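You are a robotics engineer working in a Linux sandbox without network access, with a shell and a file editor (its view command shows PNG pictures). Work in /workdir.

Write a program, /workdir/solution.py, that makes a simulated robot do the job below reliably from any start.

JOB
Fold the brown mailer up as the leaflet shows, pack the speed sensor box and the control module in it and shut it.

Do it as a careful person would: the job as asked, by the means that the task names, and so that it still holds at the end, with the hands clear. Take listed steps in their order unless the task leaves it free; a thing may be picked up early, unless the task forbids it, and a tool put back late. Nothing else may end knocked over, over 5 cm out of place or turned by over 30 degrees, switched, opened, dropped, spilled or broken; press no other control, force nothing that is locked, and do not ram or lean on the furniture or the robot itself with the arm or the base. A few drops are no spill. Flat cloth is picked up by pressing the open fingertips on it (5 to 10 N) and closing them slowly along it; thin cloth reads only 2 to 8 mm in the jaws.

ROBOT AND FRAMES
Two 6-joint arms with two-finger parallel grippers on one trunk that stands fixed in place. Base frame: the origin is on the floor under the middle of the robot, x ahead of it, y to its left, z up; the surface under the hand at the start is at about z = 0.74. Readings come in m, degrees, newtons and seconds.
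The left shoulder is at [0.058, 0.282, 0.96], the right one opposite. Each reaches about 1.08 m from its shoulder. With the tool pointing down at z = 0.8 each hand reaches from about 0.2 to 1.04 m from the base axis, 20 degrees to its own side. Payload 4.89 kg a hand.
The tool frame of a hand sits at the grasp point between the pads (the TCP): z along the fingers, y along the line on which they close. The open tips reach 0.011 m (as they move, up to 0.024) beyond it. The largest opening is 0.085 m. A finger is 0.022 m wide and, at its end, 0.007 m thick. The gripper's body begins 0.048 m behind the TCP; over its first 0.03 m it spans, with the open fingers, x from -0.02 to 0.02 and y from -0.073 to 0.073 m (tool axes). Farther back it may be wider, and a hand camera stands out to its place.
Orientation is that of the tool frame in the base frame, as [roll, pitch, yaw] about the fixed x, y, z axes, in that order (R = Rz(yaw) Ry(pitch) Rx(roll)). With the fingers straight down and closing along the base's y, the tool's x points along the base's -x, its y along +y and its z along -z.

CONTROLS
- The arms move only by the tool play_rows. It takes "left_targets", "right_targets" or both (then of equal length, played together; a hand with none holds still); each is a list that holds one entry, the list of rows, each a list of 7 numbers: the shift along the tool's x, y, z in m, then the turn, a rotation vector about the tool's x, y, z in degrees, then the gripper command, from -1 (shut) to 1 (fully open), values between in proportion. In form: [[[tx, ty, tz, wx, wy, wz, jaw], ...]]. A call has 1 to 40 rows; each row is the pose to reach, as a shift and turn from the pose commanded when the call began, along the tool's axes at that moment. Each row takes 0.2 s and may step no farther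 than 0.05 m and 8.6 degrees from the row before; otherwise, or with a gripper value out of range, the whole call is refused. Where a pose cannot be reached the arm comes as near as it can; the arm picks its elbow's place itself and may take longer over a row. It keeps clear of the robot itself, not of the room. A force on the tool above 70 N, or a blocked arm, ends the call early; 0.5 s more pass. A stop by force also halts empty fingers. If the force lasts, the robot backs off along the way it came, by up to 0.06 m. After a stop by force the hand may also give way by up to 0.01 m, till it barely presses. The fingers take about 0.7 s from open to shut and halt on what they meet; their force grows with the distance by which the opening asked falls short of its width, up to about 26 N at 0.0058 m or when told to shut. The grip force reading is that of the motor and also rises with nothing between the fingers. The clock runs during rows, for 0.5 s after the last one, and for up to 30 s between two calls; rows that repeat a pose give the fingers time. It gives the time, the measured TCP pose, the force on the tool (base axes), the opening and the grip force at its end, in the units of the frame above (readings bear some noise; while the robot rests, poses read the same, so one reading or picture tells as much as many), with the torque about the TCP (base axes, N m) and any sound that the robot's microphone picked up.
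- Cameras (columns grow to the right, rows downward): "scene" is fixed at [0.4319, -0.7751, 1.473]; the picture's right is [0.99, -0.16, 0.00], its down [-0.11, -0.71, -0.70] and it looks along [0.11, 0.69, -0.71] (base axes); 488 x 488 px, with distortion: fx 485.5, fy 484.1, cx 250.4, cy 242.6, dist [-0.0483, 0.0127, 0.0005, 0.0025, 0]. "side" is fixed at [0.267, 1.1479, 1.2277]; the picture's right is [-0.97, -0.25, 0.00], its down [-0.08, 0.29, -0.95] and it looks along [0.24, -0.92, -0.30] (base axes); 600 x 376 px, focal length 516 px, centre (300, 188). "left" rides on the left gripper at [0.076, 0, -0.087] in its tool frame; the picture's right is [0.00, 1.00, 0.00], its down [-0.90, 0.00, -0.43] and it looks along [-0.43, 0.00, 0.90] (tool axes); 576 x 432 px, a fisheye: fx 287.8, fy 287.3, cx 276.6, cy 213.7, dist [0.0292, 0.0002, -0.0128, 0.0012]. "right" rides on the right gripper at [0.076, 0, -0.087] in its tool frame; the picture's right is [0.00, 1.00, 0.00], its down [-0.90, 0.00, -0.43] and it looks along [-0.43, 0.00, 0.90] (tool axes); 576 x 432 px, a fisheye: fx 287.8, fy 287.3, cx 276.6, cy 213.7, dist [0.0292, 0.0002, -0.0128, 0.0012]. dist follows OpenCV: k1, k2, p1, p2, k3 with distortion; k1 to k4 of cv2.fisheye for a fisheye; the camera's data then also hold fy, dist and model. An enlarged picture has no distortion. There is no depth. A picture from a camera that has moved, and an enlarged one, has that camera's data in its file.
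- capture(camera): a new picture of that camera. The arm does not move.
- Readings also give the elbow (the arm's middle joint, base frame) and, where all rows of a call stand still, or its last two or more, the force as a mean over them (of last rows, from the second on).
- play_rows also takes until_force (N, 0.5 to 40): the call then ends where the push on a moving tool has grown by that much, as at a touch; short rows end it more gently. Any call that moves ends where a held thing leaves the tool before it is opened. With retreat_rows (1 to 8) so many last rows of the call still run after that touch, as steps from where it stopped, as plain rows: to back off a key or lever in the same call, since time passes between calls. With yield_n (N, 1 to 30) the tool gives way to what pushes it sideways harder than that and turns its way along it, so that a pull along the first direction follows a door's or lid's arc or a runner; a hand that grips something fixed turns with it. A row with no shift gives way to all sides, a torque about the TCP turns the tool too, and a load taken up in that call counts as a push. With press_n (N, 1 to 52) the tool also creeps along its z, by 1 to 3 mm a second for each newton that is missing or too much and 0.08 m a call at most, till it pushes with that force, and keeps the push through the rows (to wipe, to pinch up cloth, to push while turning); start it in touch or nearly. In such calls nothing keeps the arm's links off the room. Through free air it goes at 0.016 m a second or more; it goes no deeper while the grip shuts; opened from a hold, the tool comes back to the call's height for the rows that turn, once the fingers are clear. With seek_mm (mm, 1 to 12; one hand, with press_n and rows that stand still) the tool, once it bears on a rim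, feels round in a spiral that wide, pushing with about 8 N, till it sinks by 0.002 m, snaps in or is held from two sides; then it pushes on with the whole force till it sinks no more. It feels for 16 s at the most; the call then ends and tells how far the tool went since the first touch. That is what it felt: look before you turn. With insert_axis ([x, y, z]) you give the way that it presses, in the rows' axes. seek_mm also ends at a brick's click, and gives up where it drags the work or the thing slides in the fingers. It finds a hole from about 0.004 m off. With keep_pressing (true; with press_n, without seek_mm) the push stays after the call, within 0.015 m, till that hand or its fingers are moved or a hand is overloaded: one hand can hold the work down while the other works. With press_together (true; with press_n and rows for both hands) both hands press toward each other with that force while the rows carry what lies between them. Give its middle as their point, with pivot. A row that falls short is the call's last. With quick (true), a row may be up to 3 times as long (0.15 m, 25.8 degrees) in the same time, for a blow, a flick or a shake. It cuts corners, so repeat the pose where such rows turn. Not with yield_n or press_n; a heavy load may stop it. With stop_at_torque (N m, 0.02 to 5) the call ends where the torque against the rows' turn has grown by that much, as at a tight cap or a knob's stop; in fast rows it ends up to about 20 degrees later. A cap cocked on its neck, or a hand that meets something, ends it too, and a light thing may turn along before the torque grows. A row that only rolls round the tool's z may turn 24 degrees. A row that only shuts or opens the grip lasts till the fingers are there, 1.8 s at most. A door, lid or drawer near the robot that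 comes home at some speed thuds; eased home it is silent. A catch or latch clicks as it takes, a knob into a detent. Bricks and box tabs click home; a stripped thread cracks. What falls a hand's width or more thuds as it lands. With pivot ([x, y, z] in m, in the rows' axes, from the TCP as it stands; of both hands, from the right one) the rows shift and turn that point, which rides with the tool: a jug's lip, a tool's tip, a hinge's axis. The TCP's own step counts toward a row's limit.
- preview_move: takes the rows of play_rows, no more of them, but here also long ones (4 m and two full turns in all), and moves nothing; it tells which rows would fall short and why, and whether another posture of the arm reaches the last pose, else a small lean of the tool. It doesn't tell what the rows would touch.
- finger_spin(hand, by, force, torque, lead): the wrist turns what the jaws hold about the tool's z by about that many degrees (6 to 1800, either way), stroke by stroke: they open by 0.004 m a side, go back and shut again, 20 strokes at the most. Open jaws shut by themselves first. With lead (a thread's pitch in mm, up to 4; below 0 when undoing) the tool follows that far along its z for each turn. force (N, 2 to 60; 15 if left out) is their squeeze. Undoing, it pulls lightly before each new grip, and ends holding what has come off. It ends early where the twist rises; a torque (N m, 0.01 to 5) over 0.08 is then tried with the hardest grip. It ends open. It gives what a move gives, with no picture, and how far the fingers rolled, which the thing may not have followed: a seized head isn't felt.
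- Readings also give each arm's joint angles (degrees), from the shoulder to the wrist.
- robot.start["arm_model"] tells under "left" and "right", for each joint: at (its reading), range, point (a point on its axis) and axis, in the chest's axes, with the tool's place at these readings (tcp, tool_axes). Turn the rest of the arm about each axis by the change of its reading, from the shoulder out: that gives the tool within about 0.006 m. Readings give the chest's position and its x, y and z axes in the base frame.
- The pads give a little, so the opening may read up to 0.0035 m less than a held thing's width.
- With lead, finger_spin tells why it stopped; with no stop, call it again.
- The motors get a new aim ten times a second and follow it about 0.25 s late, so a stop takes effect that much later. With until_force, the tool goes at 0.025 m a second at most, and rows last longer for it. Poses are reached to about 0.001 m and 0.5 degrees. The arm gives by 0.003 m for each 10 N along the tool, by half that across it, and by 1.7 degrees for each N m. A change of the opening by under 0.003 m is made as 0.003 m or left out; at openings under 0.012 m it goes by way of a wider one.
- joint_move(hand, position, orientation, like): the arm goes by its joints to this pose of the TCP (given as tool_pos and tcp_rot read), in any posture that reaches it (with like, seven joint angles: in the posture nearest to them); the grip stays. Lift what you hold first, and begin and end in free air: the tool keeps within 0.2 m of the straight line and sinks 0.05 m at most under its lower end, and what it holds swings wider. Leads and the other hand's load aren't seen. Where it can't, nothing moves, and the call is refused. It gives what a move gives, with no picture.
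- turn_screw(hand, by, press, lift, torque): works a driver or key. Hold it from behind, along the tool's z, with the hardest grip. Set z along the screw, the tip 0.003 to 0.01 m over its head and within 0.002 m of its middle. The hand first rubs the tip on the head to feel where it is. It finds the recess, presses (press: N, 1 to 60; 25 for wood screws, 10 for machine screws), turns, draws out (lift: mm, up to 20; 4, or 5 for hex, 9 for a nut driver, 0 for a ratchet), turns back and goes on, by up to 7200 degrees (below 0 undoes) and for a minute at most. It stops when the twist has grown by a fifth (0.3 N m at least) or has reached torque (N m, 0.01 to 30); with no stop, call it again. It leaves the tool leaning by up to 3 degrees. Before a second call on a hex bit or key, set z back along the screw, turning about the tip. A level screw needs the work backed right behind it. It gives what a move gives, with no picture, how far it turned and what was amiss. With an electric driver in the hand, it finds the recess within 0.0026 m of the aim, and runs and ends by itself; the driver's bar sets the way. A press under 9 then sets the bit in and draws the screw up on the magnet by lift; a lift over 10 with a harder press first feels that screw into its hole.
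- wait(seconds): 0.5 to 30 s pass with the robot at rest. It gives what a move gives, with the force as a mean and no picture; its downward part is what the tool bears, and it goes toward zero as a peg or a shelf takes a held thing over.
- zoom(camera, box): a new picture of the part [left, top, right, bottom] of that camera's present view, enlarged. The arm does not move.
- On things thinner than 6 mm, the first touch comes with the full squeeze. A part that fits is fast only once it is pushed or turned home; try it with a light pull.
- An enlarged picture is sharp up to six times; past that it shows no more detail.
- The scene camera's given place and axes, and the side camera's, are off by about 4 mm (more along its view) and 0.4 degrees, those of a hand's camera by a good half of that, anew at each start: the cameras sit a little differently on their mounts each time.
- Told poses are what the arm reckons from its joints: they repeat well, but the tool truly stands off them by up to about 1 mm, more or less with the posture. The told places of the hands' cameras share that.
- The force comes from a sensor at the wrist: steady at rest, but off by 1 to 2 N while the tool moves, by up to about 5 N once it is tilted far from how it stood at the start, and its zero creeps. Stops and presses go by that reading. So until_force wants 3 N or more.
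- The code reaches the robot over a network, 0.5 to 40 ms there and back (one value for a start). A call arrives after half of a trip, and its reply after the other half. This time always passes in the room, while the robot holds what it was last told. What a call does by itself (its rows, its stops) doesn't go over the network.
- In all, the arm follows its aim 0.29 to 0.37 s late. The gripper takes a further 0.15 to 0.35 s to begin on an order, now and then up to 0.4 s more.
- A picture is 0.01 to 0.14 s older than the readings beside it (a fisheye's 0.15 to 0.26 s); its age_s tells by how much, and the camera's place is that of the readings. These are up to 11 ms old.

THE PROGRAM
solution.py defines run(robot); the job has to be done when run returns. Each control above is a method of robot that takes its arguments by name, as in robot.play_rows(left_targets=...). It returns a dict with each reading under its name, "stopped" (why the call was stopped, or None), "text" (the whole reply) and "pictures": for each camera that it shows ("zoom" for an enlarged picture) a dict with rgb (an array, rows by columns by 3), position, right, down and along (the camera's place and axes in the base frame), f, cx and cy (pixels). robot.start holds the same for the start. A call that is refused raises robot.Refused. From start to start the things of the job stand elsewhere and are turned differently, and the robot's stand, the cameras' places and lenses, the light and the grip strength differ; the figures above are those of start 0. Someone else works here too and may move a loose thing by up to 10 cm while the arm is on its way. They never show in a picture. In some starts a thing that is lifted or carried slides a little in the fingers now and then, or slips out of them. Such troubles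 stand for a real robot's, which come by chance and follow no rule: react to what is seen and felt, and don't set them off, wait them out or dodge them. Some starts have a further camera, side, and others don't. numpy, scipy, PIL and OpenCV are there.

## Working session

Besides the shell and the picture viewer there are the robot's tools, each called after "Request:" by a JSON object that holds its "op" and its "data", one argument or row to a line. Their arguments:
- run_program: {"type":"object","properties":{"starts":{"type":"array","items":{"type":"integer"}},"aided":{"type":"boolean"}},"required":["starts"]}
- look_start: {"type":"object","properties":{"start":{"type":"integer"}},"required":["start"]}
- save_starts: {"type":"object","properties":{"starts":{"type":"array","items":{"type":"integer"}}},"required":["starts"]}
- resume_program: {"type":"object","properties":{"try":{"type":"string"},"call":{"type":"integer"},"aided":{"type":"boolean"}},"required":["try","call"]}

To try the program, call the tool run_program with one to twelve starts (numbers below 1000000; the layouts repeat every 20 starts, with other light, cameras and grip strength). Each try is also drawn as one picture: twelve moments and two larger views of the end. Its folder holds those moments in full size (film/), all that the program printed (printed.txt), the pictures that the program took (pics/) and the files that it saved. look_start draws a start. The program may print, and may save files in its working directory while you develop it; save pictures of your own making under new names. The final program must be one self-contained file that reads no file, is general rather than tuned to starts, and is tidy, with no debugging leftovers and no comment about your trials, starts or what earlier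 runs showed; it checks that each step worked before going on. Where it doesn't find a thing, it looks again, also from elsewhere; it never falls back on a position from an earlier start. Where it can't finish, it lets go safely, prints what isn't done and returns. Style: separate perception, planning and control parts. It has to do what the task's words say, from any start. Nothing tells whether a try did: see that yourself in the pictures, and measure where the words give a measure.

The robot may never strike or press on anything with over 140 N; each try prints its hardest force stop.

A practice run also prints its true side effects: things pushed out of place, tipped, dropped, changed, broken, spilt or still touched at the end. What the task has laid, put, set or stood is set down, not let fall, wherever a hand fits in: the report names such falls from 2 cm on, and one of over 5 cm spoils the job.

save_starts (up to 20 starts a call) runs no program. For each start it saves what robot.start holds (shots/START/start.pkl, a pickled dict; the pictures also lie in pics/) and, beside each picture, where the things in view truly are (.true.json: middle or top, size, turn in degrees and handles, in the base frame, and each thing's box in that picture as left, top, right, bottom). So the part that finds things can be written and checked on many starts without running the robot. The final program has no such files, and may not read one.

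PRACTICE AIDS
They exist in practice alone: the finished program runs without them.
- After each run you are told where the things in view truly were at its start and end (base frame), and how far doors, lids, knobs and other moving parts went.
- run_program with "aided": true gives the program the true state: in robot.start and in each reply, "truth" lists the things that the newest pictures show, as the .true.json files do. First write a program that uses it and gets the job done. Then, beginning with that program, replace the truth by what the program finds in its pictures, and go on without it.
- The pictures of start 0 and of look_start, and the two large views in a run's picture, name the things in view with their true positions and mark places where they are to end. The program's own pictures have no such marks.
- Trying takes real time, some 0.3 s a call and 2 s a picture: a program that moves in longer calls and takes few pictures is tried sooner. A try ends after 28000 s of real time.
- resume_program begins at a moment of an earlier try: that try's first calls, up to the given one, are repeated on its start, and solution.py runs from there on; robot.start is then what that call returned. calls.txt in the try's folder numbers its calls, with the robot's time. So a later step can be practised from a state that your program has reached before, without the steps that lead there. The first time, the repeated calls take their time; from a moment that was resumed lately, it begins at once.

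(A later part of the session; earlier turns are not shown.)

```bash
cd /workdir; ls; ls dev runs; cat dev/lib.py
```

```text
__pycache__
b.sh
dev
mont.py
pics
runs
shots
solution.py
start0
tr.py
v
dev:
chk.py
e1.py
e2.py
e3.py
e4.py
e5.py
e6.py
e7.py
e8.py
e9.py
geo.py
lib.py
off.py
plan.py
t1.py
t2.py
x.py

runs:
002_start3
003_start0
004_start0
005_start0
006_start0
007_start0
008_start0
009_start0
010_start0
011_start0
012_start0
013_start0
014_start0
015_start0
016_start0
017_start0
018_start0
019_start0
020_start0
021_start0
022_start0
023_start0
024_start0
import numpy as np, cv2
from scipy.spatial.transform import Rotation as Rot
np.set_printoptions(precision=4,suppress=True,linewidth=160)
A=lambda *v: np.array(v,float)
def Rz(d): return Rot.from_euler('z',d,degrees=True).as_matrix()
def Ry(d): return Rot.from_euler('y',d,degrees=True).as_matrix()
def Rx(d): return Rot.from_euler('x',d,degrees=True).as_matrix()
def Rax(ax,d): return Rot.from_rotvec(np.array(ax,float)/np.linalg.norm(ax)*np.radians(d)).as_matrix()
DOWN=np.diag([-1.,1,-1])
def jaw_of(w): return float(np.clip(w/0.0425-1,-1,1))
class Rig:
    def __init__(s,robot):
        s.robot=robot; s.r=robot.start; s.cmd={}; s.T={}; s.n=0
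        s.note(s.r)
        for h in('left','right'):
            p,R=s.pose(h); s.cmd[h]=[p,R,s.r[h+'_gripper_width'] if s.r[h+'_gripper_width']>0.004 else 0.]
    def note(s,r):
        for t in r.get('truth') or []: s.T[t['name'].replace('brown mailer ','')]=t
    def pose(s,h):
        return np.array(s.r[h+'_tool_pos'],float),Rot.from_euler('xyz',s.r[h+'_tcp_rot'],degrees=True).as_matrix()
    def dens(s,h,way,step,turn):
        p,R,w=s.cmd[h]; out=[]
        for q in way:
            p2=p if q[0] is None else np.array(q[0],float); R2=R if len(q)<2 or q[1] is None else q[1]; w2=w if len(q)<3 or q[2] is None else q[2]
            rv=Rot.from_matrix(R.T@R2).as_rotvec()
            n=max(1,int(np.ceil(max(np.linalg.norm(p2-p)/step,np.degrees(np.linalg.norm(rv))/turn)-1e-6)))
            for k in range(1,n+1): out.append((p+(p2-p)*k/n,R@Rot.from_rotvec(rv*k/n).as_matrix(),w+(w2-w)*k/n))
            p,R,w=p2,R2,w2
        return out
    def go(s,left=None,right=None,step=0.04,turn=8,**kw):
        rows={h:s.dens(h,w,step,turn) for h,w in(('left',left),('right',right)) if w}
        n=max(map(len,rows.values()))
        for h in rows: rows[h]+= [rows[h][-1]]*(n-len(rows[h]))
        for i in range(0,n,40):
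            a={}
            for h in rows:
                p,R,w=s.cmd[h]
                a[h+'_targets']=[[[*map(float,R.T@(q-p)),*map(float,Rot.from_matrix(R.T@Q).as_rotvec(degrees=True)),jaw_of(v)] for q,Q,v in rows[h][i:i+40]]]
            s.r=s.robot.play_rows(**a,**kw); s.note(s.r); s.n+=1
            for h in rows:
                s.cmd[h]=list(rows[h][min(i+39,n-1)])
                if s.r['stopped'] or 'press_n' in kw: s.cmd[h][:2]=s.pose(h)
            for h in rows:
                e=np.linalg.norm(s.pose(h)[0]-s.cmd[h][0]); f=np.linalg.norm(s.r[h+'_wrist_force'])
                if e>.004+f/2000: print('SHORT',h,round(e*1000,1),round(f,1),s.r['text'][-200:].replace('\n',' ')); s.cmd[h][:2]=s.pose(h)
            extra=[l for l in s.r['text'].split('\n') if not l.startswith(('t: ','left','right','chest'))]
            if extra and not s.r['stopped']: print('NOTE',' '.join(extra)[:400])
            odd=[l for l in s.r['text'].split('\n') if 'short' in l]
            if odd and not extra: print('ODD',odd)
            if s.r['stopped'] and 'held thing' in s.r['stopped']:
                return s.go(left=left and left[-1:],right=right and right[-1:],step=step,turn=turn,**kw)
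            if s.r['stopped']:
                print('STOP',s.r['stopped'][:150]); break
        return s.r
    def fly(s,left=None,right=None,z=1.0):
        ways={}
        for h,goal in(('left',left),('right',right)):
            if goal is None: continue
            p,R,w=s.cmd[h]; a,b=triple(R,h),triple(goal[1],h); top=max(z,goal[0][2])
            p1=A(p[0],p[1],max(p[2],top)); p2=A(goal[0][0],goal[0][1],top)
            n=int(max(np.linalg.norm(p2-p1)/.04,np.linalg.norm(b-a)/7.5))+1
            ways[h]=[(p1,)]+[(p1+(p2-p1)*k/n,attitude(*(a+(b-a)*k/n)),goal[2]) for k in range(1,n+1)]+[goal]
        return s.go(**ways,step=.045,turn=8.4)
    def show(s,tag='',hands=('left','right')):
        o=f"[{s.n}] t={s.r['t']:.1f} {tag}"
        for h in hands:
            p,R=s.pose(h); o+=f" | {h[0]} p={p} e={np.round((p-s.cmd[h][0])*1000,1)} F={np.round(s.r[h+'_wrist_force'],1)} w={s.r[h+'_gripper_width']}"
        print(o)
    def cap(s,c):
        r=s.robot.capture(camera=c); s.note(r); s.n+=1; return r['pictures'][c]
    def zoom(s,c,box):
        r=s.robot.zoom(camera=c,box=[int(b) for b in box]); s.note(r); s.n+=1; return r['pictures']['zoom']
    def zoom_at(s,c,P,size):
        cam=s.robot.start['pictures'].get(c) or s.cap(c)
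        if c in('left','right'):
            p,R=s.pose(c); cam=dict(cam); cam['position']=p+R@A(.076,0,-.087); cam['right']=R@A(0,1,0); cam['down']=R@A(-.903,0,-.43); cam['along']=R@A(-.43,0,.903)
        u,v=project(cam,np.array(P)[None])[0]; d=np.linalg.norm(cam['position']-P); k=size/2/d*cam['f']
        H,W=cam['rgb'].shape[:2]
        return s.zoom(c,[max(0,u-k),max(0,v-k),min(W,u+k),min(H,v+k)])
    def ang(s):
        return {k.replace('left ','L').replace('right ','R').replace(' wall','').replace(' ',''):t['now'] for k,t in sorted(s.T.items()) if 'now' in t}
def project(c,P):
    d=np.asarray(P,float)-c['position']; x,y,z=d@c['right'],d@c['down'],d@c['along']
    m=c.get('model'); k=c.get('dist')
    if m=='fisheye':
        r=np.hypot(x,y)+1e-12; t=np.arctan2(r,z); td=t*(1+k[0]*t**2+k[1]*t**4+k[2]*t**6+k[3]*t**8); a,b=x/r*td,y/r*td
    else:
        a,b=x/z,y/z
        if m:
            r2=a*a+b*b; g=1+k[0]*r2+k[1]*r2**2+k[4]*r2**3
            a,b=a*g+2*k[2]*a*b+k[3]*(r2+2*a*a),b*g+k[2]*(r2+2*b*b)+2*k[3]*a*b
    return np.stack([c['f']*a+c['cx'],c.get('fy',c['f'])*b+c['cy']],-1)
def unit(v): v=np.array(v,float); return v/np.linalg.norm(v)
def orient(z,x):
    z=unit(z); x=np.array(x,float); x=unit(x-z*(x@z)); return np.column_stack([x,np.cross(z,x),z])
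def ext(w): return 0.0102+np.sqrt(0.0571**2-(w/2-0.005)**2)-0.0431
def corners(R,w):
    return np.array([R@A(a*.011,b*(w/2+c),ext(w)) for a in(-1,1) for b in(-1,1) for c in(0,.007)])
def tcp_for(tip,R,w=0.):
    """TCP such that the tip middle is over tip[:2] and the lowest corner at tip[2]"""
    p=np.array(tip,float)-R@A(0,0,ext(w)); p[2]=tip[2]-corners(R,w)[:,2].min(); return p
cs=lambda d:np.cos(np.radians(d)); sn=lambda d:np.sin(np.radians(d))
class Frame:
    def __init__(s,o,yaw): s.o=np.array(o,float); s.R=Rz(yaw); s.yaw=yaw
    def __call__(s,u,v,z): return s.o+s.R@A(u,v,z)
    def d(s,u,v,z): return s.R@A(u,v,z)
    def inv(s,p): return s.R.T@(np.array(p)-s.o)
def tframe(g):
    m=g.T['brown mailer']; return Frame([m['centre'][0],m['centre'][1],0.74],m['yaw'])

def triple(R,h):
    up=-R[:,2]; k=np.hypot(up[0],up[1]); lean=up[:2]/max(k,1e-9)*np.degrees(np.arctan2(k,up[2]))
    x=Rot.from_rotvec([lean[1],-lean[0],0],degrees=True).apply(R[:,0]); az=np.degrees(np.arctan2(x[1],x[0]))
    lo=-45 if h=='left' else 45
    return A(*lean,(az-lo)%360+lo)
```

```bash
cd /workdir; cat dev/geo.py dev/plan.py
```

```text
MM = 1e-3
CARD = 3.0
TIP_ROUND = 4.5


def mirrored(half):
    return half + [(-u, v) for u, v in reversed(half)]


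def panel_table():
    """name: (parent, point on the crease, outward direction, outline), flat, in mm."""
    corner = [(52.5 + 20 * cs(a), 245 + 20 * sn(a)) for a in range(0, 91, 15)]
    notch = [(11 * cs(a), -111 + 11 * sn(a)) for a in range(0, 90, 30)]
    table = {
        'base': (None, (0, 0), (0, 1), mirrored([(88, -51.5), (88, 51.5)])),
        'front': ('base', (0, -51.5), (0, -1), mirrored([(85, -51.5), (85, -111)] + notch)),
        'back': ('base', (0, 51.5), (0, 1), mirrored([(85, 51.5), (85, 111.3)])),
        'lid': ('back', (0, 111.3), (0, 1), mirrored([(77, 111.3), (77, 211.3)])),
        'tuck': ('lid', (0, 211.3), (0, 1), mirrored([(72.5, 211.3)] + corner)),
    }
    ear = [(85, 54.5), (128, 54.5), (132, 58), (132, 93), (107, 108), (85, 109.5)]
    wing = [(77, 115), (88, 117.5), (98, 124), (108, 133), (118, 144), (128, 157), (128, 187), (77, 205)]
    for tag, s in (('R', 1), ('L', -1)):
        def side(points, flip=1):
            return [(s * u, flip * v) for u, v in points]
        table.update({
            tag + 'outer': ('base', (s * 88, 0), (s, 0), side([(88, -52.7), (148.3, -52.7), (148.3, 52.7), (88, 52.7)])),
            tag + 'top': (tag + 'outer', (s * 148.3, 0), (s, 0), side([(148.3, -49), (155, -49), (155, 49), (148.3, 49)])),
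            tag + 'inner': (tag + 'top', (s * 155, 0), (s, 0), side([(155, -49), (213, -45.7), (213, 45.7), (155, 49)])),
            tag + 'frontear': ('front', (s * 85, -51.5), (s, 0), side(ear, -1)),
            tag + 'backear': ('back', (s * 85, 51.5), (s, 0), side(ear)),
            tag + 'wing': ('lid', (s * 77, 111.3), (s, 0), side(wing)),
        })
    return table


PANELS = panel_table()


def fold(angles):
    """For each panel, the turn and shift that take its flat points (mid-card) to where they are."""
    placed = {}
    for name, (parent, point, out, _) in PANELS.items():
        if parent is None:
            placed[name] = (np.eye(3), A(0, 0, CARD / 2))
            continue
        turn, shift = placed[parent]
        own = Rax((out[1], -out[0], 0), angles.get(name, 0.0))
        pivot = A(*point, 0)
        placed[name] = (turn @ own, shift + turn @ (pivot - own @ pivot))
    return placed


def crease(angles, name):
    """A panel's point on the crease, its outward direction and its inner face's normal."""
    turn, shift = fold(angles)[name]
    _, point, out, _ = PANELS[name]
    return shift + turn @ A(*point, 0), turn @ A(*out, 0), turn[:, 2]


def tip_reach(gap):
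    """How far the fingertips lie beyond the TCP (mm) at this opening (mm)."""
    return np.sqrt(57.1 ** 2 - (gap / 2 - 5) ** 2) - 32.9


def tip_points(gap, fingers=(-1, 1)):
    """Outline of the fingers' ends in the tool frame (mm)."""
    end, points = tip_reach(gap), []
    for f in fingers:
        for s in (-1, 1):
            for a in range(0, 91, 15):
                x, z = 11 - TIP_ROUND * (1 - cs(a)), end - TIP_ROUND * (1 - sn(a))
                points += [(s * x, f * (gap / 2 + t), z) for t in (0, 7)]
            points += [(s * 7, f * (gap / 2 + 11), end - 6), (s * 7, f * (gap / 2 + 12.5), end - 10)]
    return np.array(points)


def touch(R, gap, point, normal, fingers=(-1, 1)):
    """The TCP at which the fingertips press along normal on a face, at point."""
    tips = tip_points(gap, fingers) @ R.T
    lead = tips @ normal
    weight = np.exp(lead - lead.max())
    middle = weight @ tips / weight.sum()
    return np.asarray(point, float) - middle - normal * (lead.max() - middle @ normal)


UP = A(0, 0, 1)


def attitude(lean_u, lean_v, camera):
    """Tool axes of a hand that points down, its camera toward this azimuth, its body leaning by these degrees."""
    return Rot.from_rotvec([-lean_v, lean_u, 0], degrees=True).as_matrix() @ Rz(camera) @ np.diag([1., -1, -1])


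def shifted(pose, du=0, dv=0, dz=0):
    return pose[0] + A(du, dv, dz), pose[1], pose[2]


def mirror(pose, su=1, sv=1):
    flip = A(su, sv, 1)
    return pose[0] * flip, flip[:, None] * pose[1] * A(1, su * sv, 1), pose[2]


def steps(start, end, size):
    return np.linspace(start, end, int(abs(end - start) / size) + 2)


def pressing(u, v, R, gap=0, z=CARD):
    return touch(R, gap, A(u, v, z), -UP), R, gap


def hold_on_flap():
    return pressing(-144, -18, attitude(-45, 0, 0), 45)


def hold_on_base(u=-45, v=28):
    return pressing(u, v, attitude(-30, -14, -90))


def pry(name, length, along, camera, angle):
    """Shut, upright fingers whose end bears on the free edge of a flap that is raised to this angle."""
    point, out, normal = crease({name: angle}, name)
    flat = crease({}, name)[1]
    corner = point + along * np.abs(flat[[1, 0, 2]]) + length * out - normal * CARD / 2
    return corner + 7 * flat + UP * tip_reach(0), attitude(0, 0, camera), 0


def shove(angles, name, length, u, R, radius, lap):
    """Shut, leaning fingers that hold a wall at this angle: by its edge while it is low, then by its face."""
    point, out, normal = crease(angles, name)
    face = point + A(u, 0, 0) - normal * CARD / 2
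    if R[:, 2] @ normal < 0:
        lead = np.sign(R[:, 0] @ normal)
        return face + length * out - R @ A(11 * lead, 0, tip_reach(0) - lap), R, 0
    return touch(R, 0, face + radius * out, normal), R, 0


def lift_lid_path(last):
    """The right hand goes under the tuck flap from the side and raises lid and back wall by it."""
    path = []
    shaft = np.vstack([tip_points(0) - A(0, 0, d) for d in range(0, 28, 2)])
    for a in np.r_[steps(0, 10, 2), steps(13, last, 3)]:
        R = attitude(np.interp(a, [2, 16], [40, 56]), np.interp(a, [30, 100], [0, 20]), 180)
        angles = {'back': a, 'lid': min(a * 0.75, 10), 'tuck': 28}
        point, out, normal = crease(angles, 'tuck')
        radius = np.interp(a, [0, 2, 10, last], [40, 40, 8, 28])
        p = point + radius * out + A(np.interp(a, [0, 6, 16], [66, 62, 58]), 0, 0) - R @ A(0, 0, tip_reach(0))
        under = shaft @ R.T + p
        p = p - normal * (((under[under[:, 0] < 72.5] - point) @ normal).max() + CARD / 2)
        p[2] += max(0, 1 - (tip_points(0) @ R.T + p)[:, 2].min())
        path.append(((p, R, 0), angles))
    return path


def on_back(a):
    R = attitude(np.interp(a, [65, 120], [30, 5]), np.interp(a, [65, 120], [46, 25]), -90)
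    point, out, normal = crease({'back': a}, 'back')
    radius = np.interp(a, [88, 108, 125, 175], [120, 54, 54, 44])
    return touch(R, 0, point + radius * out - normal * CARD / 2 + A(-35, 0, 0), normal), R, 0


def on_front(a):
    R = attitude(0, -np.interp(a, [20, 60], [15, 25]), 90)
    length, radius = np.interp(a, [20, 45], [57.5, 59.5]), np.interp(a, [70, 110, 125, 175], [49, 54, 54, 44])
    return shove({'front': a}, 'front', length, 45, R, radius, 11)


def angle_at_tip(name, pose):
    """The angle of the wall that the fingertips bear on at this pose."""
    tips = tip_points(pose[2]) @ pose[1].T + pose[0]
    angles = np.arange(60, 185, 0.25)
    lead = [((tips - point) @ normal).max() + CARD / 2 for point, _, normal in (crease({name: a}, name) for a in angles)]
    return angles[np.abs(lead).argmin()]


def hold_for_lift():
    return pressing(0, -20, attitude(-25, -25, -135))


def hold_on_lid():
    return pressing(0, 135, attitude(-15, -25, -90))


def hold_on_outer():
    return pressing(105, -27, attitude(-38, 0, -90))


def hold_on_front(gap=0):
    R = attitude(-15, 0, 180)
    return A(-45, -51.5, 36) - R @ A(0, 0, tip_reach(0)), R, gap


def ear_path(back):
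    """The right hand's sweep of a right ear."""
    name, wall = ('Rbackear', 'back') if back else ('Rfrontear', 'front')
    keys = [-50, -15, 15, 45, 90, 130, 160]
    leans = [(50, 20, -60), (48, 20, -55), (45, 18, -30), (45, 0, -30), (35, -20, -65), (33, -25, -90), (30, -30, -90)]
    path = []
    for a in steps(-55, 165 if back else 160, 7):
        R = attitude(*[np.interp(a, keys, k) for k in np.transpose(leans)]) if back else attitude(6, np.interp(a, [60, 140], [-10, 0]), -90)
        point, out, normal = crease({wall: 90, name: a}, name)
        pose = touch(R, 0, point + 33 * out - normal * CARD / 2, normal), R, 0
        low = (tip_points(0) @ R.T + pose[0])[:, 2].min()
        path.append((shifted(pose, dz=(15 if back else 32) - low), a))
    return path


def side_angles(outer, roll):
    top = np.interp(roll, [45, 120, 180], [8, 30, 90])
    return {'Router': outer, 'Rtop': top, 'Rinner': roll - top}


def raise_side_path():
    """The back of the inner finger raises the side by its edge and rolls the inner wall over the ears."""
    path, gap = [], 56
    for outer, roll in [(0, 20), (0, 30)] + [(a, 42) for a in steps(0, 90, 5)] + [(90, r) for r in steps(48, 90, 6)]:
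        angles = side_angles(outer, roll)
        R = attitude(np.interp(outer, [0, 30], [12, 18]), np.interp(outer, [20, 70], [0, -8]), -90)
        point, out, normal = crease(angles, 'Rinner')
        face = point - normal * CARD / 2
        inner = (1,) if R[0, 1] < 0 else (-1,)
        if R[:, 2] @ normal < 0:
            p = face + 60 * out - R @ A(0, inner[0] * (gap / 2 + 12.5), tip_reach(gap) - 19)
        else:
            p = touch(R, gap, face + 42 * out, normal, inner)
        p[2] += max(0, 2 - (tip_points(gap) @ R.T + p)[:, 2].min())
        path.append(((p, R, gap), angles))
    return path
```

```bash
cd /workdir; cat dev/x.py dev/e8.py; cat dev/chk.py; cat dev/t1.py
```

```text
def W(M, pose):
    p, R, gap = pose
    return (M(*(np.asarray(p, float) * MM)), M.R @ R, gap * MM)
class X(Rig):
    def mv(s,step=30,**k):
        kw={a:b for a,b in k.items() if a not in('left','right')}
        return s.go(**{h:[W(s.M,q) for q in k[h]] for h in('left','right') if h in k},step=step*MM,**kw)
    def fl(s,z=160,**k): return s.fly(**{h:W(s.M,q) for h,q in k.items()},z=.74+z*MM)
    def here(s,h):
        p,R,w=s.cmd[h]; return s.M.inv(p)/MM,s.M.R.T@R,w/MM
    def F(s,h): return np.round(s.M.R.T@s.r[h+'_wrist_force'],1)
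    def hold(s,h,H,z=160,depth=11,force=45):
        s.fl(z=z,**{h:shifted(H,dz=50)}); s.mv(**{h:[shifted(H,dz=6)]},step=15); s.mv(**{h:[shifted(H,dz=-depth)]},step=3)
        f=s.F(h)[2]
        if f<force-4: s.mv(**{h:[shifted(H,dz=-depth*force/max(f,20))]},step=3)
        print('hold',h,s.F(h))
    def unhold(s,h):
        H=s.here(h); s.mv(**{h:[shifted(H,dz=16)]},step=4); s.mv(**{h:[shifted(H,dz=80)]})
    def peek(s,tag='',h=None,names=None,at=(0,0,30),size=300,cams=('side',)):
        s.T={k:v for k,v in s.T.items() if k=='brown mailer'}
        for c in cams: s.zoom_at(c,s.M(*(A(*at)*MM)),size*MM)
        a=s.ang(); m=s.T.get('brown mailer',{})
        print(tag,s.F(h) if h else '',' '.join(f'{k}={v}' for k,v in a.items() if (abs(v)>1 if names is None else k in names)),'|',m.get('centre'),m.get('yaw'),m.get('tilt'))
    def refit(s):
        m=s.T['brown mailer']; s.M=Frame([m['centre'][0],m['centre'][1],.74],m['yaw'])
    def real(s,h): return s.M.inv(s.pose(h)[0])/MM
    def pry(s,h,name,L,along,cam,top,sq,log=(),at=(0,0,30),cams=('side',)):
        P=lambda a,q: pry(name,L-q,along,cam,a); out=crease({},name)[1]
        s.fl(**{h:shifted(P(0,-8),dz=30)}); s.mv(**{h:[shifted(P(0,-8),dz=5)]},step=12); s.mv(**{h:[shifted(P(0,-8),dz=-3)]},step=2)
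        dz=(s.real(h)-P(0,-8)[0])[2]; f=s.F(h)
        s.mv(**{h:[shifted(P(0,-8),dz=dz-2.5),shifted(P(0,4),dz=dz-2.5)]},step=2)
        de=(s.real(h)-P(0,0)[0])@out; print('probe',round(dz,1),f,round(de,1),s.F(h))
        Q=lambda a: shifted(P(a,sq),*(de*out+UP*(dz-2.5*max(0,1-a/5))))
        s.mv(**{h:[Q(0)]}); print(s.F(h))
        pa=0
        for b in(*log,top):
            s.mv(**{h:[Q(a) for a in steps(pa,b,5)[1:]]}); pa=b; s.peek(b,h,at=at,size=400,cams=cams)
        s.mv(**{h:[shifted(Q(top),*(out*k+UP*k*.3)) for k in(5,10,20,30)]}); s.peek('rel',h,at=at,size=400,cams=cams)
    def refit(s,cams=('side','scene')):
        s.T={}
        for c in cams: s.zoom_at(c,s.M(0,0,.02),.45)
        P=[];Q=[]
        for k,q in(('brown mailer',(0,0)),('left outer wall',(-88,0)),('right outer wall',(88,0)),('back wall',(0,51.5)),('front wall',(0,-51.5))):
            if k in s.T: P.append(s.T[k].get('pivot',s.T[k]['centre'])[:2]); Q.append(q)
        P=np.array(P)@[1,1j]; Q=np.array(Q)*MM@[1,1j]; r=((P-P.mean())*np.conj(Q-Q.mean())).sum(); r/=abs(r); o=P.mean()-r*Q.mean()
        s.M=Frame([o.real,o.imag,.74],np.degrees(np.angle(r))); print('frame',s.M.o,round(s.M.yaw,1))
    def park(s,h):
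        k=1 if h=='right' else -1
        return (A(260*k,-40,200),attitude(0,0,-90),0)
    def overfold(s,h,name,P,a,goal):
        for i in range(4):
            got=angle_at_tip(name,(s.real(h),s.M.R.T@s.pose(h)[1],0)); s.peek(f'cmd {a:.0f} got {got}',h,names=(name,'R'+name+'ear'),cams=('side','scene'),size=400)
            if got>goal-1.5 or a>185: break
            b=a+min(15,(goal-got)*1.1); s.mv(**{h:[P(x) for x in steps(a,b,3)[1:]]}); a=b
        s.mv(**{h:[P(x) for x in steps(a,108,5)]})
def run(robot):
    g=X(robot); g.M=Frame([.411,.009,.74],-91); g.refit()
    g.hold('left',hold_for_lift(),depth=11)
    path=lift_lid_path(108); q=path[0][0]
    g.fl(right=shifted(q,du=25,dz=25),z=120); g.mv(right=[shifted(q,du=22,dz=3),shifted(q,du=18)],step=5)
    g.mv(right=[p for p,a in path],step=15); g.peek('lift','right',cams=('side','scene'),size=400)
    g.mv(right=[p for p,a in path[::-1] if a['back']>=45]); g.mv(right=[shifted(g.here('right'),du=90,dv=20,dz=10)]); g.refit()
    g.unhold('left'); g.hold('left',hold_on_flap(),depth=10,z=120)
    q=on_back(42)
    g.fl(right=shifted(q,du=220,dv=30,dz=20),z=200); g.mv(right=[shifted(q,du=60,dv=40,dz=10),q])
    g.mv(right=[on_back(a) for a in np.r_[steps(42,88,4),steps(90,108,2),steps(112,150,4)]]); g.overfold('right','back',on_back,150,161)
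    q=g.here('right'); g.mv(right=[shifted(q,dv=70,dz=10)]);
    g.peek('end','right',cams=('side','scene'),size=400)
    g.unhold('left'); g.fl(right=g.park('right'),z=260); g.refit()
    g.hold('left',hold_on_base(),z=200)
    q=on_front(0); g.fl(right=shifted(q,dv=-12,dz=30),z=150); g.mv(right=[shifted(q,dv=-10),q],step=5)
    g.mv(right=[on_front(a) for a in steps(0,150,4)]); g.overfold('right','front',on_front,150,161)
    g.mv(right=[on_front(a) for a in steps(108,75,5)]); g.mv(right=[shifted(g.here('right'),dv=-10,dz=60)]); g.unhold('left')
    g.fl(left=g.park('left'),right=g.park('right'),z=220); g.peek('end',cams=('side','scene'),size=400)
"""offline clearance checker; all in mm, blank frame"""
import sys; sys.path.insert(0,'/workdir/dev')
from lib import *
exec(open('/workdir/dev/geo.py').read())
import pickle, functools
from scipy.spatial import cKDTree
def boxpts(c,h,R=np.eye(3),st=3.):
    ax=[np.linspace(-a,a,max(2,int(2*a/st)+2)) for a in h]; G=np.stack(np.meshgrid(*ax,indexing='ij'),-1).reshape(-1,3)
    G=G[(np.abs(np.abs(G)-np.array(h))<1e-6).any(1)]; return G@R.T+c
def link(a,b,hx,hw):
    d=A(0,b[0]-a[0],b[1]-a[1]); L=np.linalg.norm(d); d/=L
    return boxpts(A(0,(a[0]+b[0])/2,(a[1]+b[1])/2),(hx,hw,L/2+hw*.7),np.column_stack([A(1,0,0),np.cross(d,A(1,0,0)),d]))
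@functools.lru_cache(None)
def hand(g):
    e=tip_reach(g); h=g/2; P={}
    pad=boxpts(A(0,h+3.5,e-18.75),(11,3.5,18.75),st=2); q=np.stack([np.abs(pad[:,0])-6.5,pad[:,2]-(e-4.5)],1); pad=pad[~((q>0).all(1)&(np.linalg.norm(q,axis=1)>4.5))]
    pb=(np.interp(g,[0,46,85],[56.5,64,66]),np.interp(g,[0,46,85],[-63,-74,-88]))
    f={'pad':pad,'fback':boxpts(A(0,h+9.75,e-22),(7,2.75,15),st=2),'knuckle':np.vstack([link((h+7,e-43),(h+25.5,e-48.5),14.5,6)]),
       'coupler':np.vstack([link((h+25.5,e-48.5),pb,16,6.5),link(pb,(30,-82),6,6)]),'link':link((h+7,e-45),(12.7,-76),18,6)}
    for k,v in f.items(): P[k+'+']=v; P[k+'-']=v*A(1,-1,1)
    P['palm']=np.vstack([boxpts(A(0,0,-58),(15,24,10)),boxpts(A(0,0,-86),(15,42,18))])
    P['body']=np.array([(39*cs(a),39*sn(a),z) for a in range(0,360,6) for z in range(-200,-102,4)]+[(r*cs(a),r*sn(a),-103) for a in range(0,360,10) for r in(20,28,34)])
    P['cam']=np.vstack([boxpts(A(82,0,-99),(13.5,13,13.5),Ry(-25)),boxpts(A(56,0,-114),(20,5,4),Ry(-27))])
    P['block']=boxpts(A(-42,0,-102),(12,20,19))
    names=np.concatenate([[k]*len(v) for k,v in P.items()]); return np.vstack(list(P.values())),names
AM=pickle.load(open('/workdir/shots/0/start.pkl','rb'))['arm_model']; J=[0,1,3,4,5,6]
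def fk(h,q):
    m=AM[h]; R=np.eye(3); t=A(0,0,.96); pts=[];axs=[];Ts=[]
    for j,a in zip(J,q):
        p=np.array(m['point'][j]); ax=np.array(m['axis'][j]); pts.append(R@p+t); axs.append(R@ax)
        Q=Rax(ax,a-m['at'][j]); t=t+R@(p-Q@p); R=R@Q
    return R@np.array(m['tcp'])+t,R@np.array(m['tool_axes']).T,np.array(pts),np.array(axs)
def ik(h,p,R,q):
    q=np.array(q,float)
    for i in range(100):
        c,Q,P,X=fk(h,q); e=np.r_[p-c,Rot.from_matrix(R@Q.T).as_rotvec()*.3]
        if np.linalg.norm(e)<1e-4: break
        Jm=np.vstack([np.cross(X,c-P).T,X.T*.3]); d=np.linalg.solve(Jm.T@Jm+1e-4*np.eye(6),Jm.T@e); q+=np.degrees(d)*min(1,.2/np.abs(d).max())
    return q,np.linalg.norm(e)
def q0(h): return np.array(AM[h]['at'])[J]
def caps(h,q):
    c,Q,P,X=fk(h,q); w=c-.242*Q[:,2]; ax=X[1]*(1 if h=='left' else -1); ax=unit(P[0]-P[1])
    return {'upper':(P[1],P[2]-ax*.131,.058),'elbow':(P[2]-ax*.15,P[2]+ax*.02,.06),'fore':(P[2],P[3],.045),'w1':(P[3]+ax*.02,P[4],.045),
            'w2':(P[4]+unit(P[4]-w)*.02,w,.042),'w3':(w-Q[:,2]*.02,w+Q[:,2]*.06,.042)}
def segpts(a,b,n=12): return a+(b-a)*np.linspace(0,1,n)[:,None]
def polysd(poly,P):
    a=np.array(poly,float); b=np.roll(a,-1,0); d=b-a; r=P[:,None]-a; t=np.clip((r*d).sum(-1)/(d*d).sum(-1),0,1); dist=np.linalg.norm(r-t[...,None]*d,axis=-1).min(1)
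    c=((a[:,1]>P[:,None,1])!=(b[:,1]>P[:,None,1]))&(P[:,None,0]<a[:,0]+(P[:,None,1]-a[:,1])*d[:,0]/np.where(d[:,1]==0,1e-9,d[:,1]))
    return np.where(c.sum(1)%2==1,-dist,dist)
def check(steps,x0=.40,edge=None,y0=0,lim=6,yaw=-90,leaf=.45,tag=''):
    """steps: list of (left pose|None, right pose|None, angles); pose=(p mm,R,gap) in blank frame"""
    edge=x0-.085 if edge is None else edge
    M=Frame([x0,y0,.74],yaw); Q={h:q0(h) for h in AM}; worst={}; jr={h:[] for h in AM}
    def rec(k,d,i):
        if k not in worst or d<worst[k][0]: worst[k]=(d,i)
    for i,(l,r,ang) in enumerate(steps):
        F=fold(ang); C={};W={}
        for h,s in(('left',l),('right',r)):
            if s is None: continue
            p,R,g=s; pts,nm=hand(int(round(g))); X=pts@R.T+p; W[h]=(X,nm)
            Q[h],e=ik(h,M(*(p*MM)),M.R@R,Q[h]); jr[h].append(Q[h].copy())
            if e>1e-3: rec(h+' IK',-e*1000,i)
            C[h]=caps(h,Q[h]); B=X*MM@M.R.T+M.o
            on=B[:,0]>edge
            if on.any(): k=np.where(on,X[:,2],1e9).argmin(); rec(f'{h[0]}.{nm[k]}|table',X[k,2],i)
            d=np.hypot(np.maximum(B[:,0]-.17,0),np.maximum(B[:,2]-.8,0))*1000; k=d.argmin(); rec(f'{h[0]}.{nm[k]}|beam',d[k]-20,i)
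            ld=lambda B:np.where(B[:,2]<1.02,((edge+leaf-B[:,0])*.808+(B[:,2]-.74)*.589)*1000,1e3)
            d=ld(B); k=d.argmin(); rec(f'{h[0]}.{nm[k]}|leaflet',d[k]-10,i)
            for n,(a,b,rad) in C[h].items():
                S=segpts(a,b); rec(f'{h[0]}.{n}|table',(S[:,2].min()-.74-rad)*1000-10,i); rec(f'{h[0]}.{n}|leaflet',ld(S).min()-rad*1000-10,i)
                if n!='upper': rec(f'{h[0]}.{n}|beam',(np.hypot(np.maximum(S[:,0]-.17,0),np.maximum(S[:,2]-.8,0)).min()-rad)*1000-20,i)
            for n,(T,t) in F.items():
                L=(X-t)@T; near=np.abs(L[:,2])<lim+2
                if near.any():
                    sd=polysd(PANELS[n][3],L[near,:2]); dz=np.abs(L[near,2])-1.5
                    d=np.where((sd<0)&(dz<0),np.maximum(sd,dz),np.hypot(np.maximum(sd,0),np.maximum(dz,0)))
                    for part in set(nm[near][d<lim]): rec(f'{h[0]}.{part}|{n}',d[nm[near]==part].min(),i)
                for m,(a,b,rad) in C[h].items():
                    L=((segpts(a,b)-M.o)@M.R/MM-t)@T; rec(f'{h[0]}.{m}|{n}',np.hypot(np.maximum(polysd(PANELS[n][3],L[:,:2]),0),L[:,2]).min()-rad*1000,i)
        if len(W)==2:
            d,k=cKDTree(W['left'][0]).query(W['right'][0],distance_upper_bound=40); j=d.argmin()
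            if d[j]<40: rec(f"l.{W['left'][1][k[j]]}|r.{W['right'][1][j]}",d[j]-20,i)
            for n,(a,b,ra) in C['left'].items():
                for m,(c,d,rb) in C['right'].items(): rec(f'l.{n}|r.{m}',(np.linalg.norm(segpts(a,b)[:,None]-segpts(c,d),axis=-1).min()-ra-rb)*1000-25,i)
            for h,o in(('left','right'),('right','left')):
                B=W[o][0][::7]*MM@M.R.T+M.o
                for n,(a,b,ra) in C[h].items(): rec(f'{h[0]}.{n}|{o[0]}.hand',(np.linalg.norm(segpts(a,b)[:,None]-B,axis=-1).min()-ra)*1000-25,i)
    print(tag,'x0',x0,' '.join(f'{k}:{d:.0f}@{i}' for k,(d,i) in sorted(worst.items()) if d<lim))
    for h in AM:
        if jr[h]:
            a=np.array(jr[h]); rg=np.array(AM[h]['range'])[J]; bad=(a.min(0)<rg[:,0]+6)|(a.max(0)>rg[:,1]-6)
            if bad.any() or np.abs(a[:,4]).min()<15 or np.abs(np.diff(a,axis=0)).max(initial=0)>40: print('   joints',h,a.min(0).round(),a.max(0).round())
def draw(steps,out,views=((1,2,0),(0,2,1),(0,1,2))):
    rows=[]
    for l,r,ang in steps:
        ims=[]
        for a,b,c in views:
            im=np.full((340,500,3),255,np.uint8); pr=lambda X:np.c_[250+X[:,a]-(50 if a==1 else 0),(320 if b==2 else 220)-X[:,b]].astype(np.int32)
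            for s,col in((l,(200,80,0)),(r,(0,0,200))):
                if s is None: continue
                X=pr(hand(int(round(s[2])))[0]@s[1].T+s[0]); X=X[(X[:,0]>=0)&(X[:,0]<500)&(X[:,1]>=0)&(X[:,1]<340)]; im[X[:,1],X[:,0]]=col
            for n,(T,t) in fold(ang).items(): cv2.polylines(im,[pr(np.c_[np.array(PANELS[n][3]),np.zeros(len(PANELS[n][3]))]@T.T+t)],True,(0,130,0),1)
            ims.append(im)
        rows.append(np.hstack(ims))
    cv2.imwrite(out,np.vstack(rows))
def clear(pose,ang,skip=(),F=None,sub=5):
    """least clearance (mm) of a hand to panels and table; skip = set of (part prefix, panel)"""
    p,R,g=pose; pts,nm=hand(int(round(g))); pts=pts[::sub]; nm=nm[::sub]; X=pts@R.T+p; best=(99,'')
    tipmask=np.char.startswith(nm,'pad')|np.char.startswith(nm,'fback')
    z=X[~tipmask,2].min()
    if z<best[0]: best=(z,'table')
    for n,(T,t) in (F or fold(ang)).items():
        L=(X-t)@T; near=np.abs(L[:,2])<min(best[0],25)+2
        if n in skip: near&=~tipmask
        if near.any():
            sd=polysd(PANELS[n][3],L[near,:2]); dz=np.abs(L[near,2])-1.5
            d=np.where((sd<0)&(dz<0),sd,np.hypot(np.maximum(sd,0),np.maximum(dz,0))); k=d.argmin()
            if d[k]<best[0]: best=(d[k],nm[near][k]+'|'+n)
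    return best
from chk import *
exec(open('/workdir/dev/plan.py').read())
eb=lambda a:-np.interp(a,[130,160],[0,67])
for x0 in(.345,.545):
    check([(hold_for_lift(),p,{**a,'Linner':25,'Rinner':25}) for p,a in lift_lid_path(108)[::2]],x0,tag='lift')
    check([(hold_on_flap(),on_back(a),{'back':max(a,50),'tuck':24,'Rbackear':eb(a),'Lbackear':eb(a),'Linner':25,'Rinner':25}) for a in steps(42,162,6)],x0,tag='back')
    check([(hold_on_base(),on_front(a),{'back':88,'front':a,'tuck':24,'Rfrontear':eb(a),'Lfrontear':eb(a),'Linner':25,'Rinner':25}) for a in steps(0,162,10)],x0,tag='front')
```

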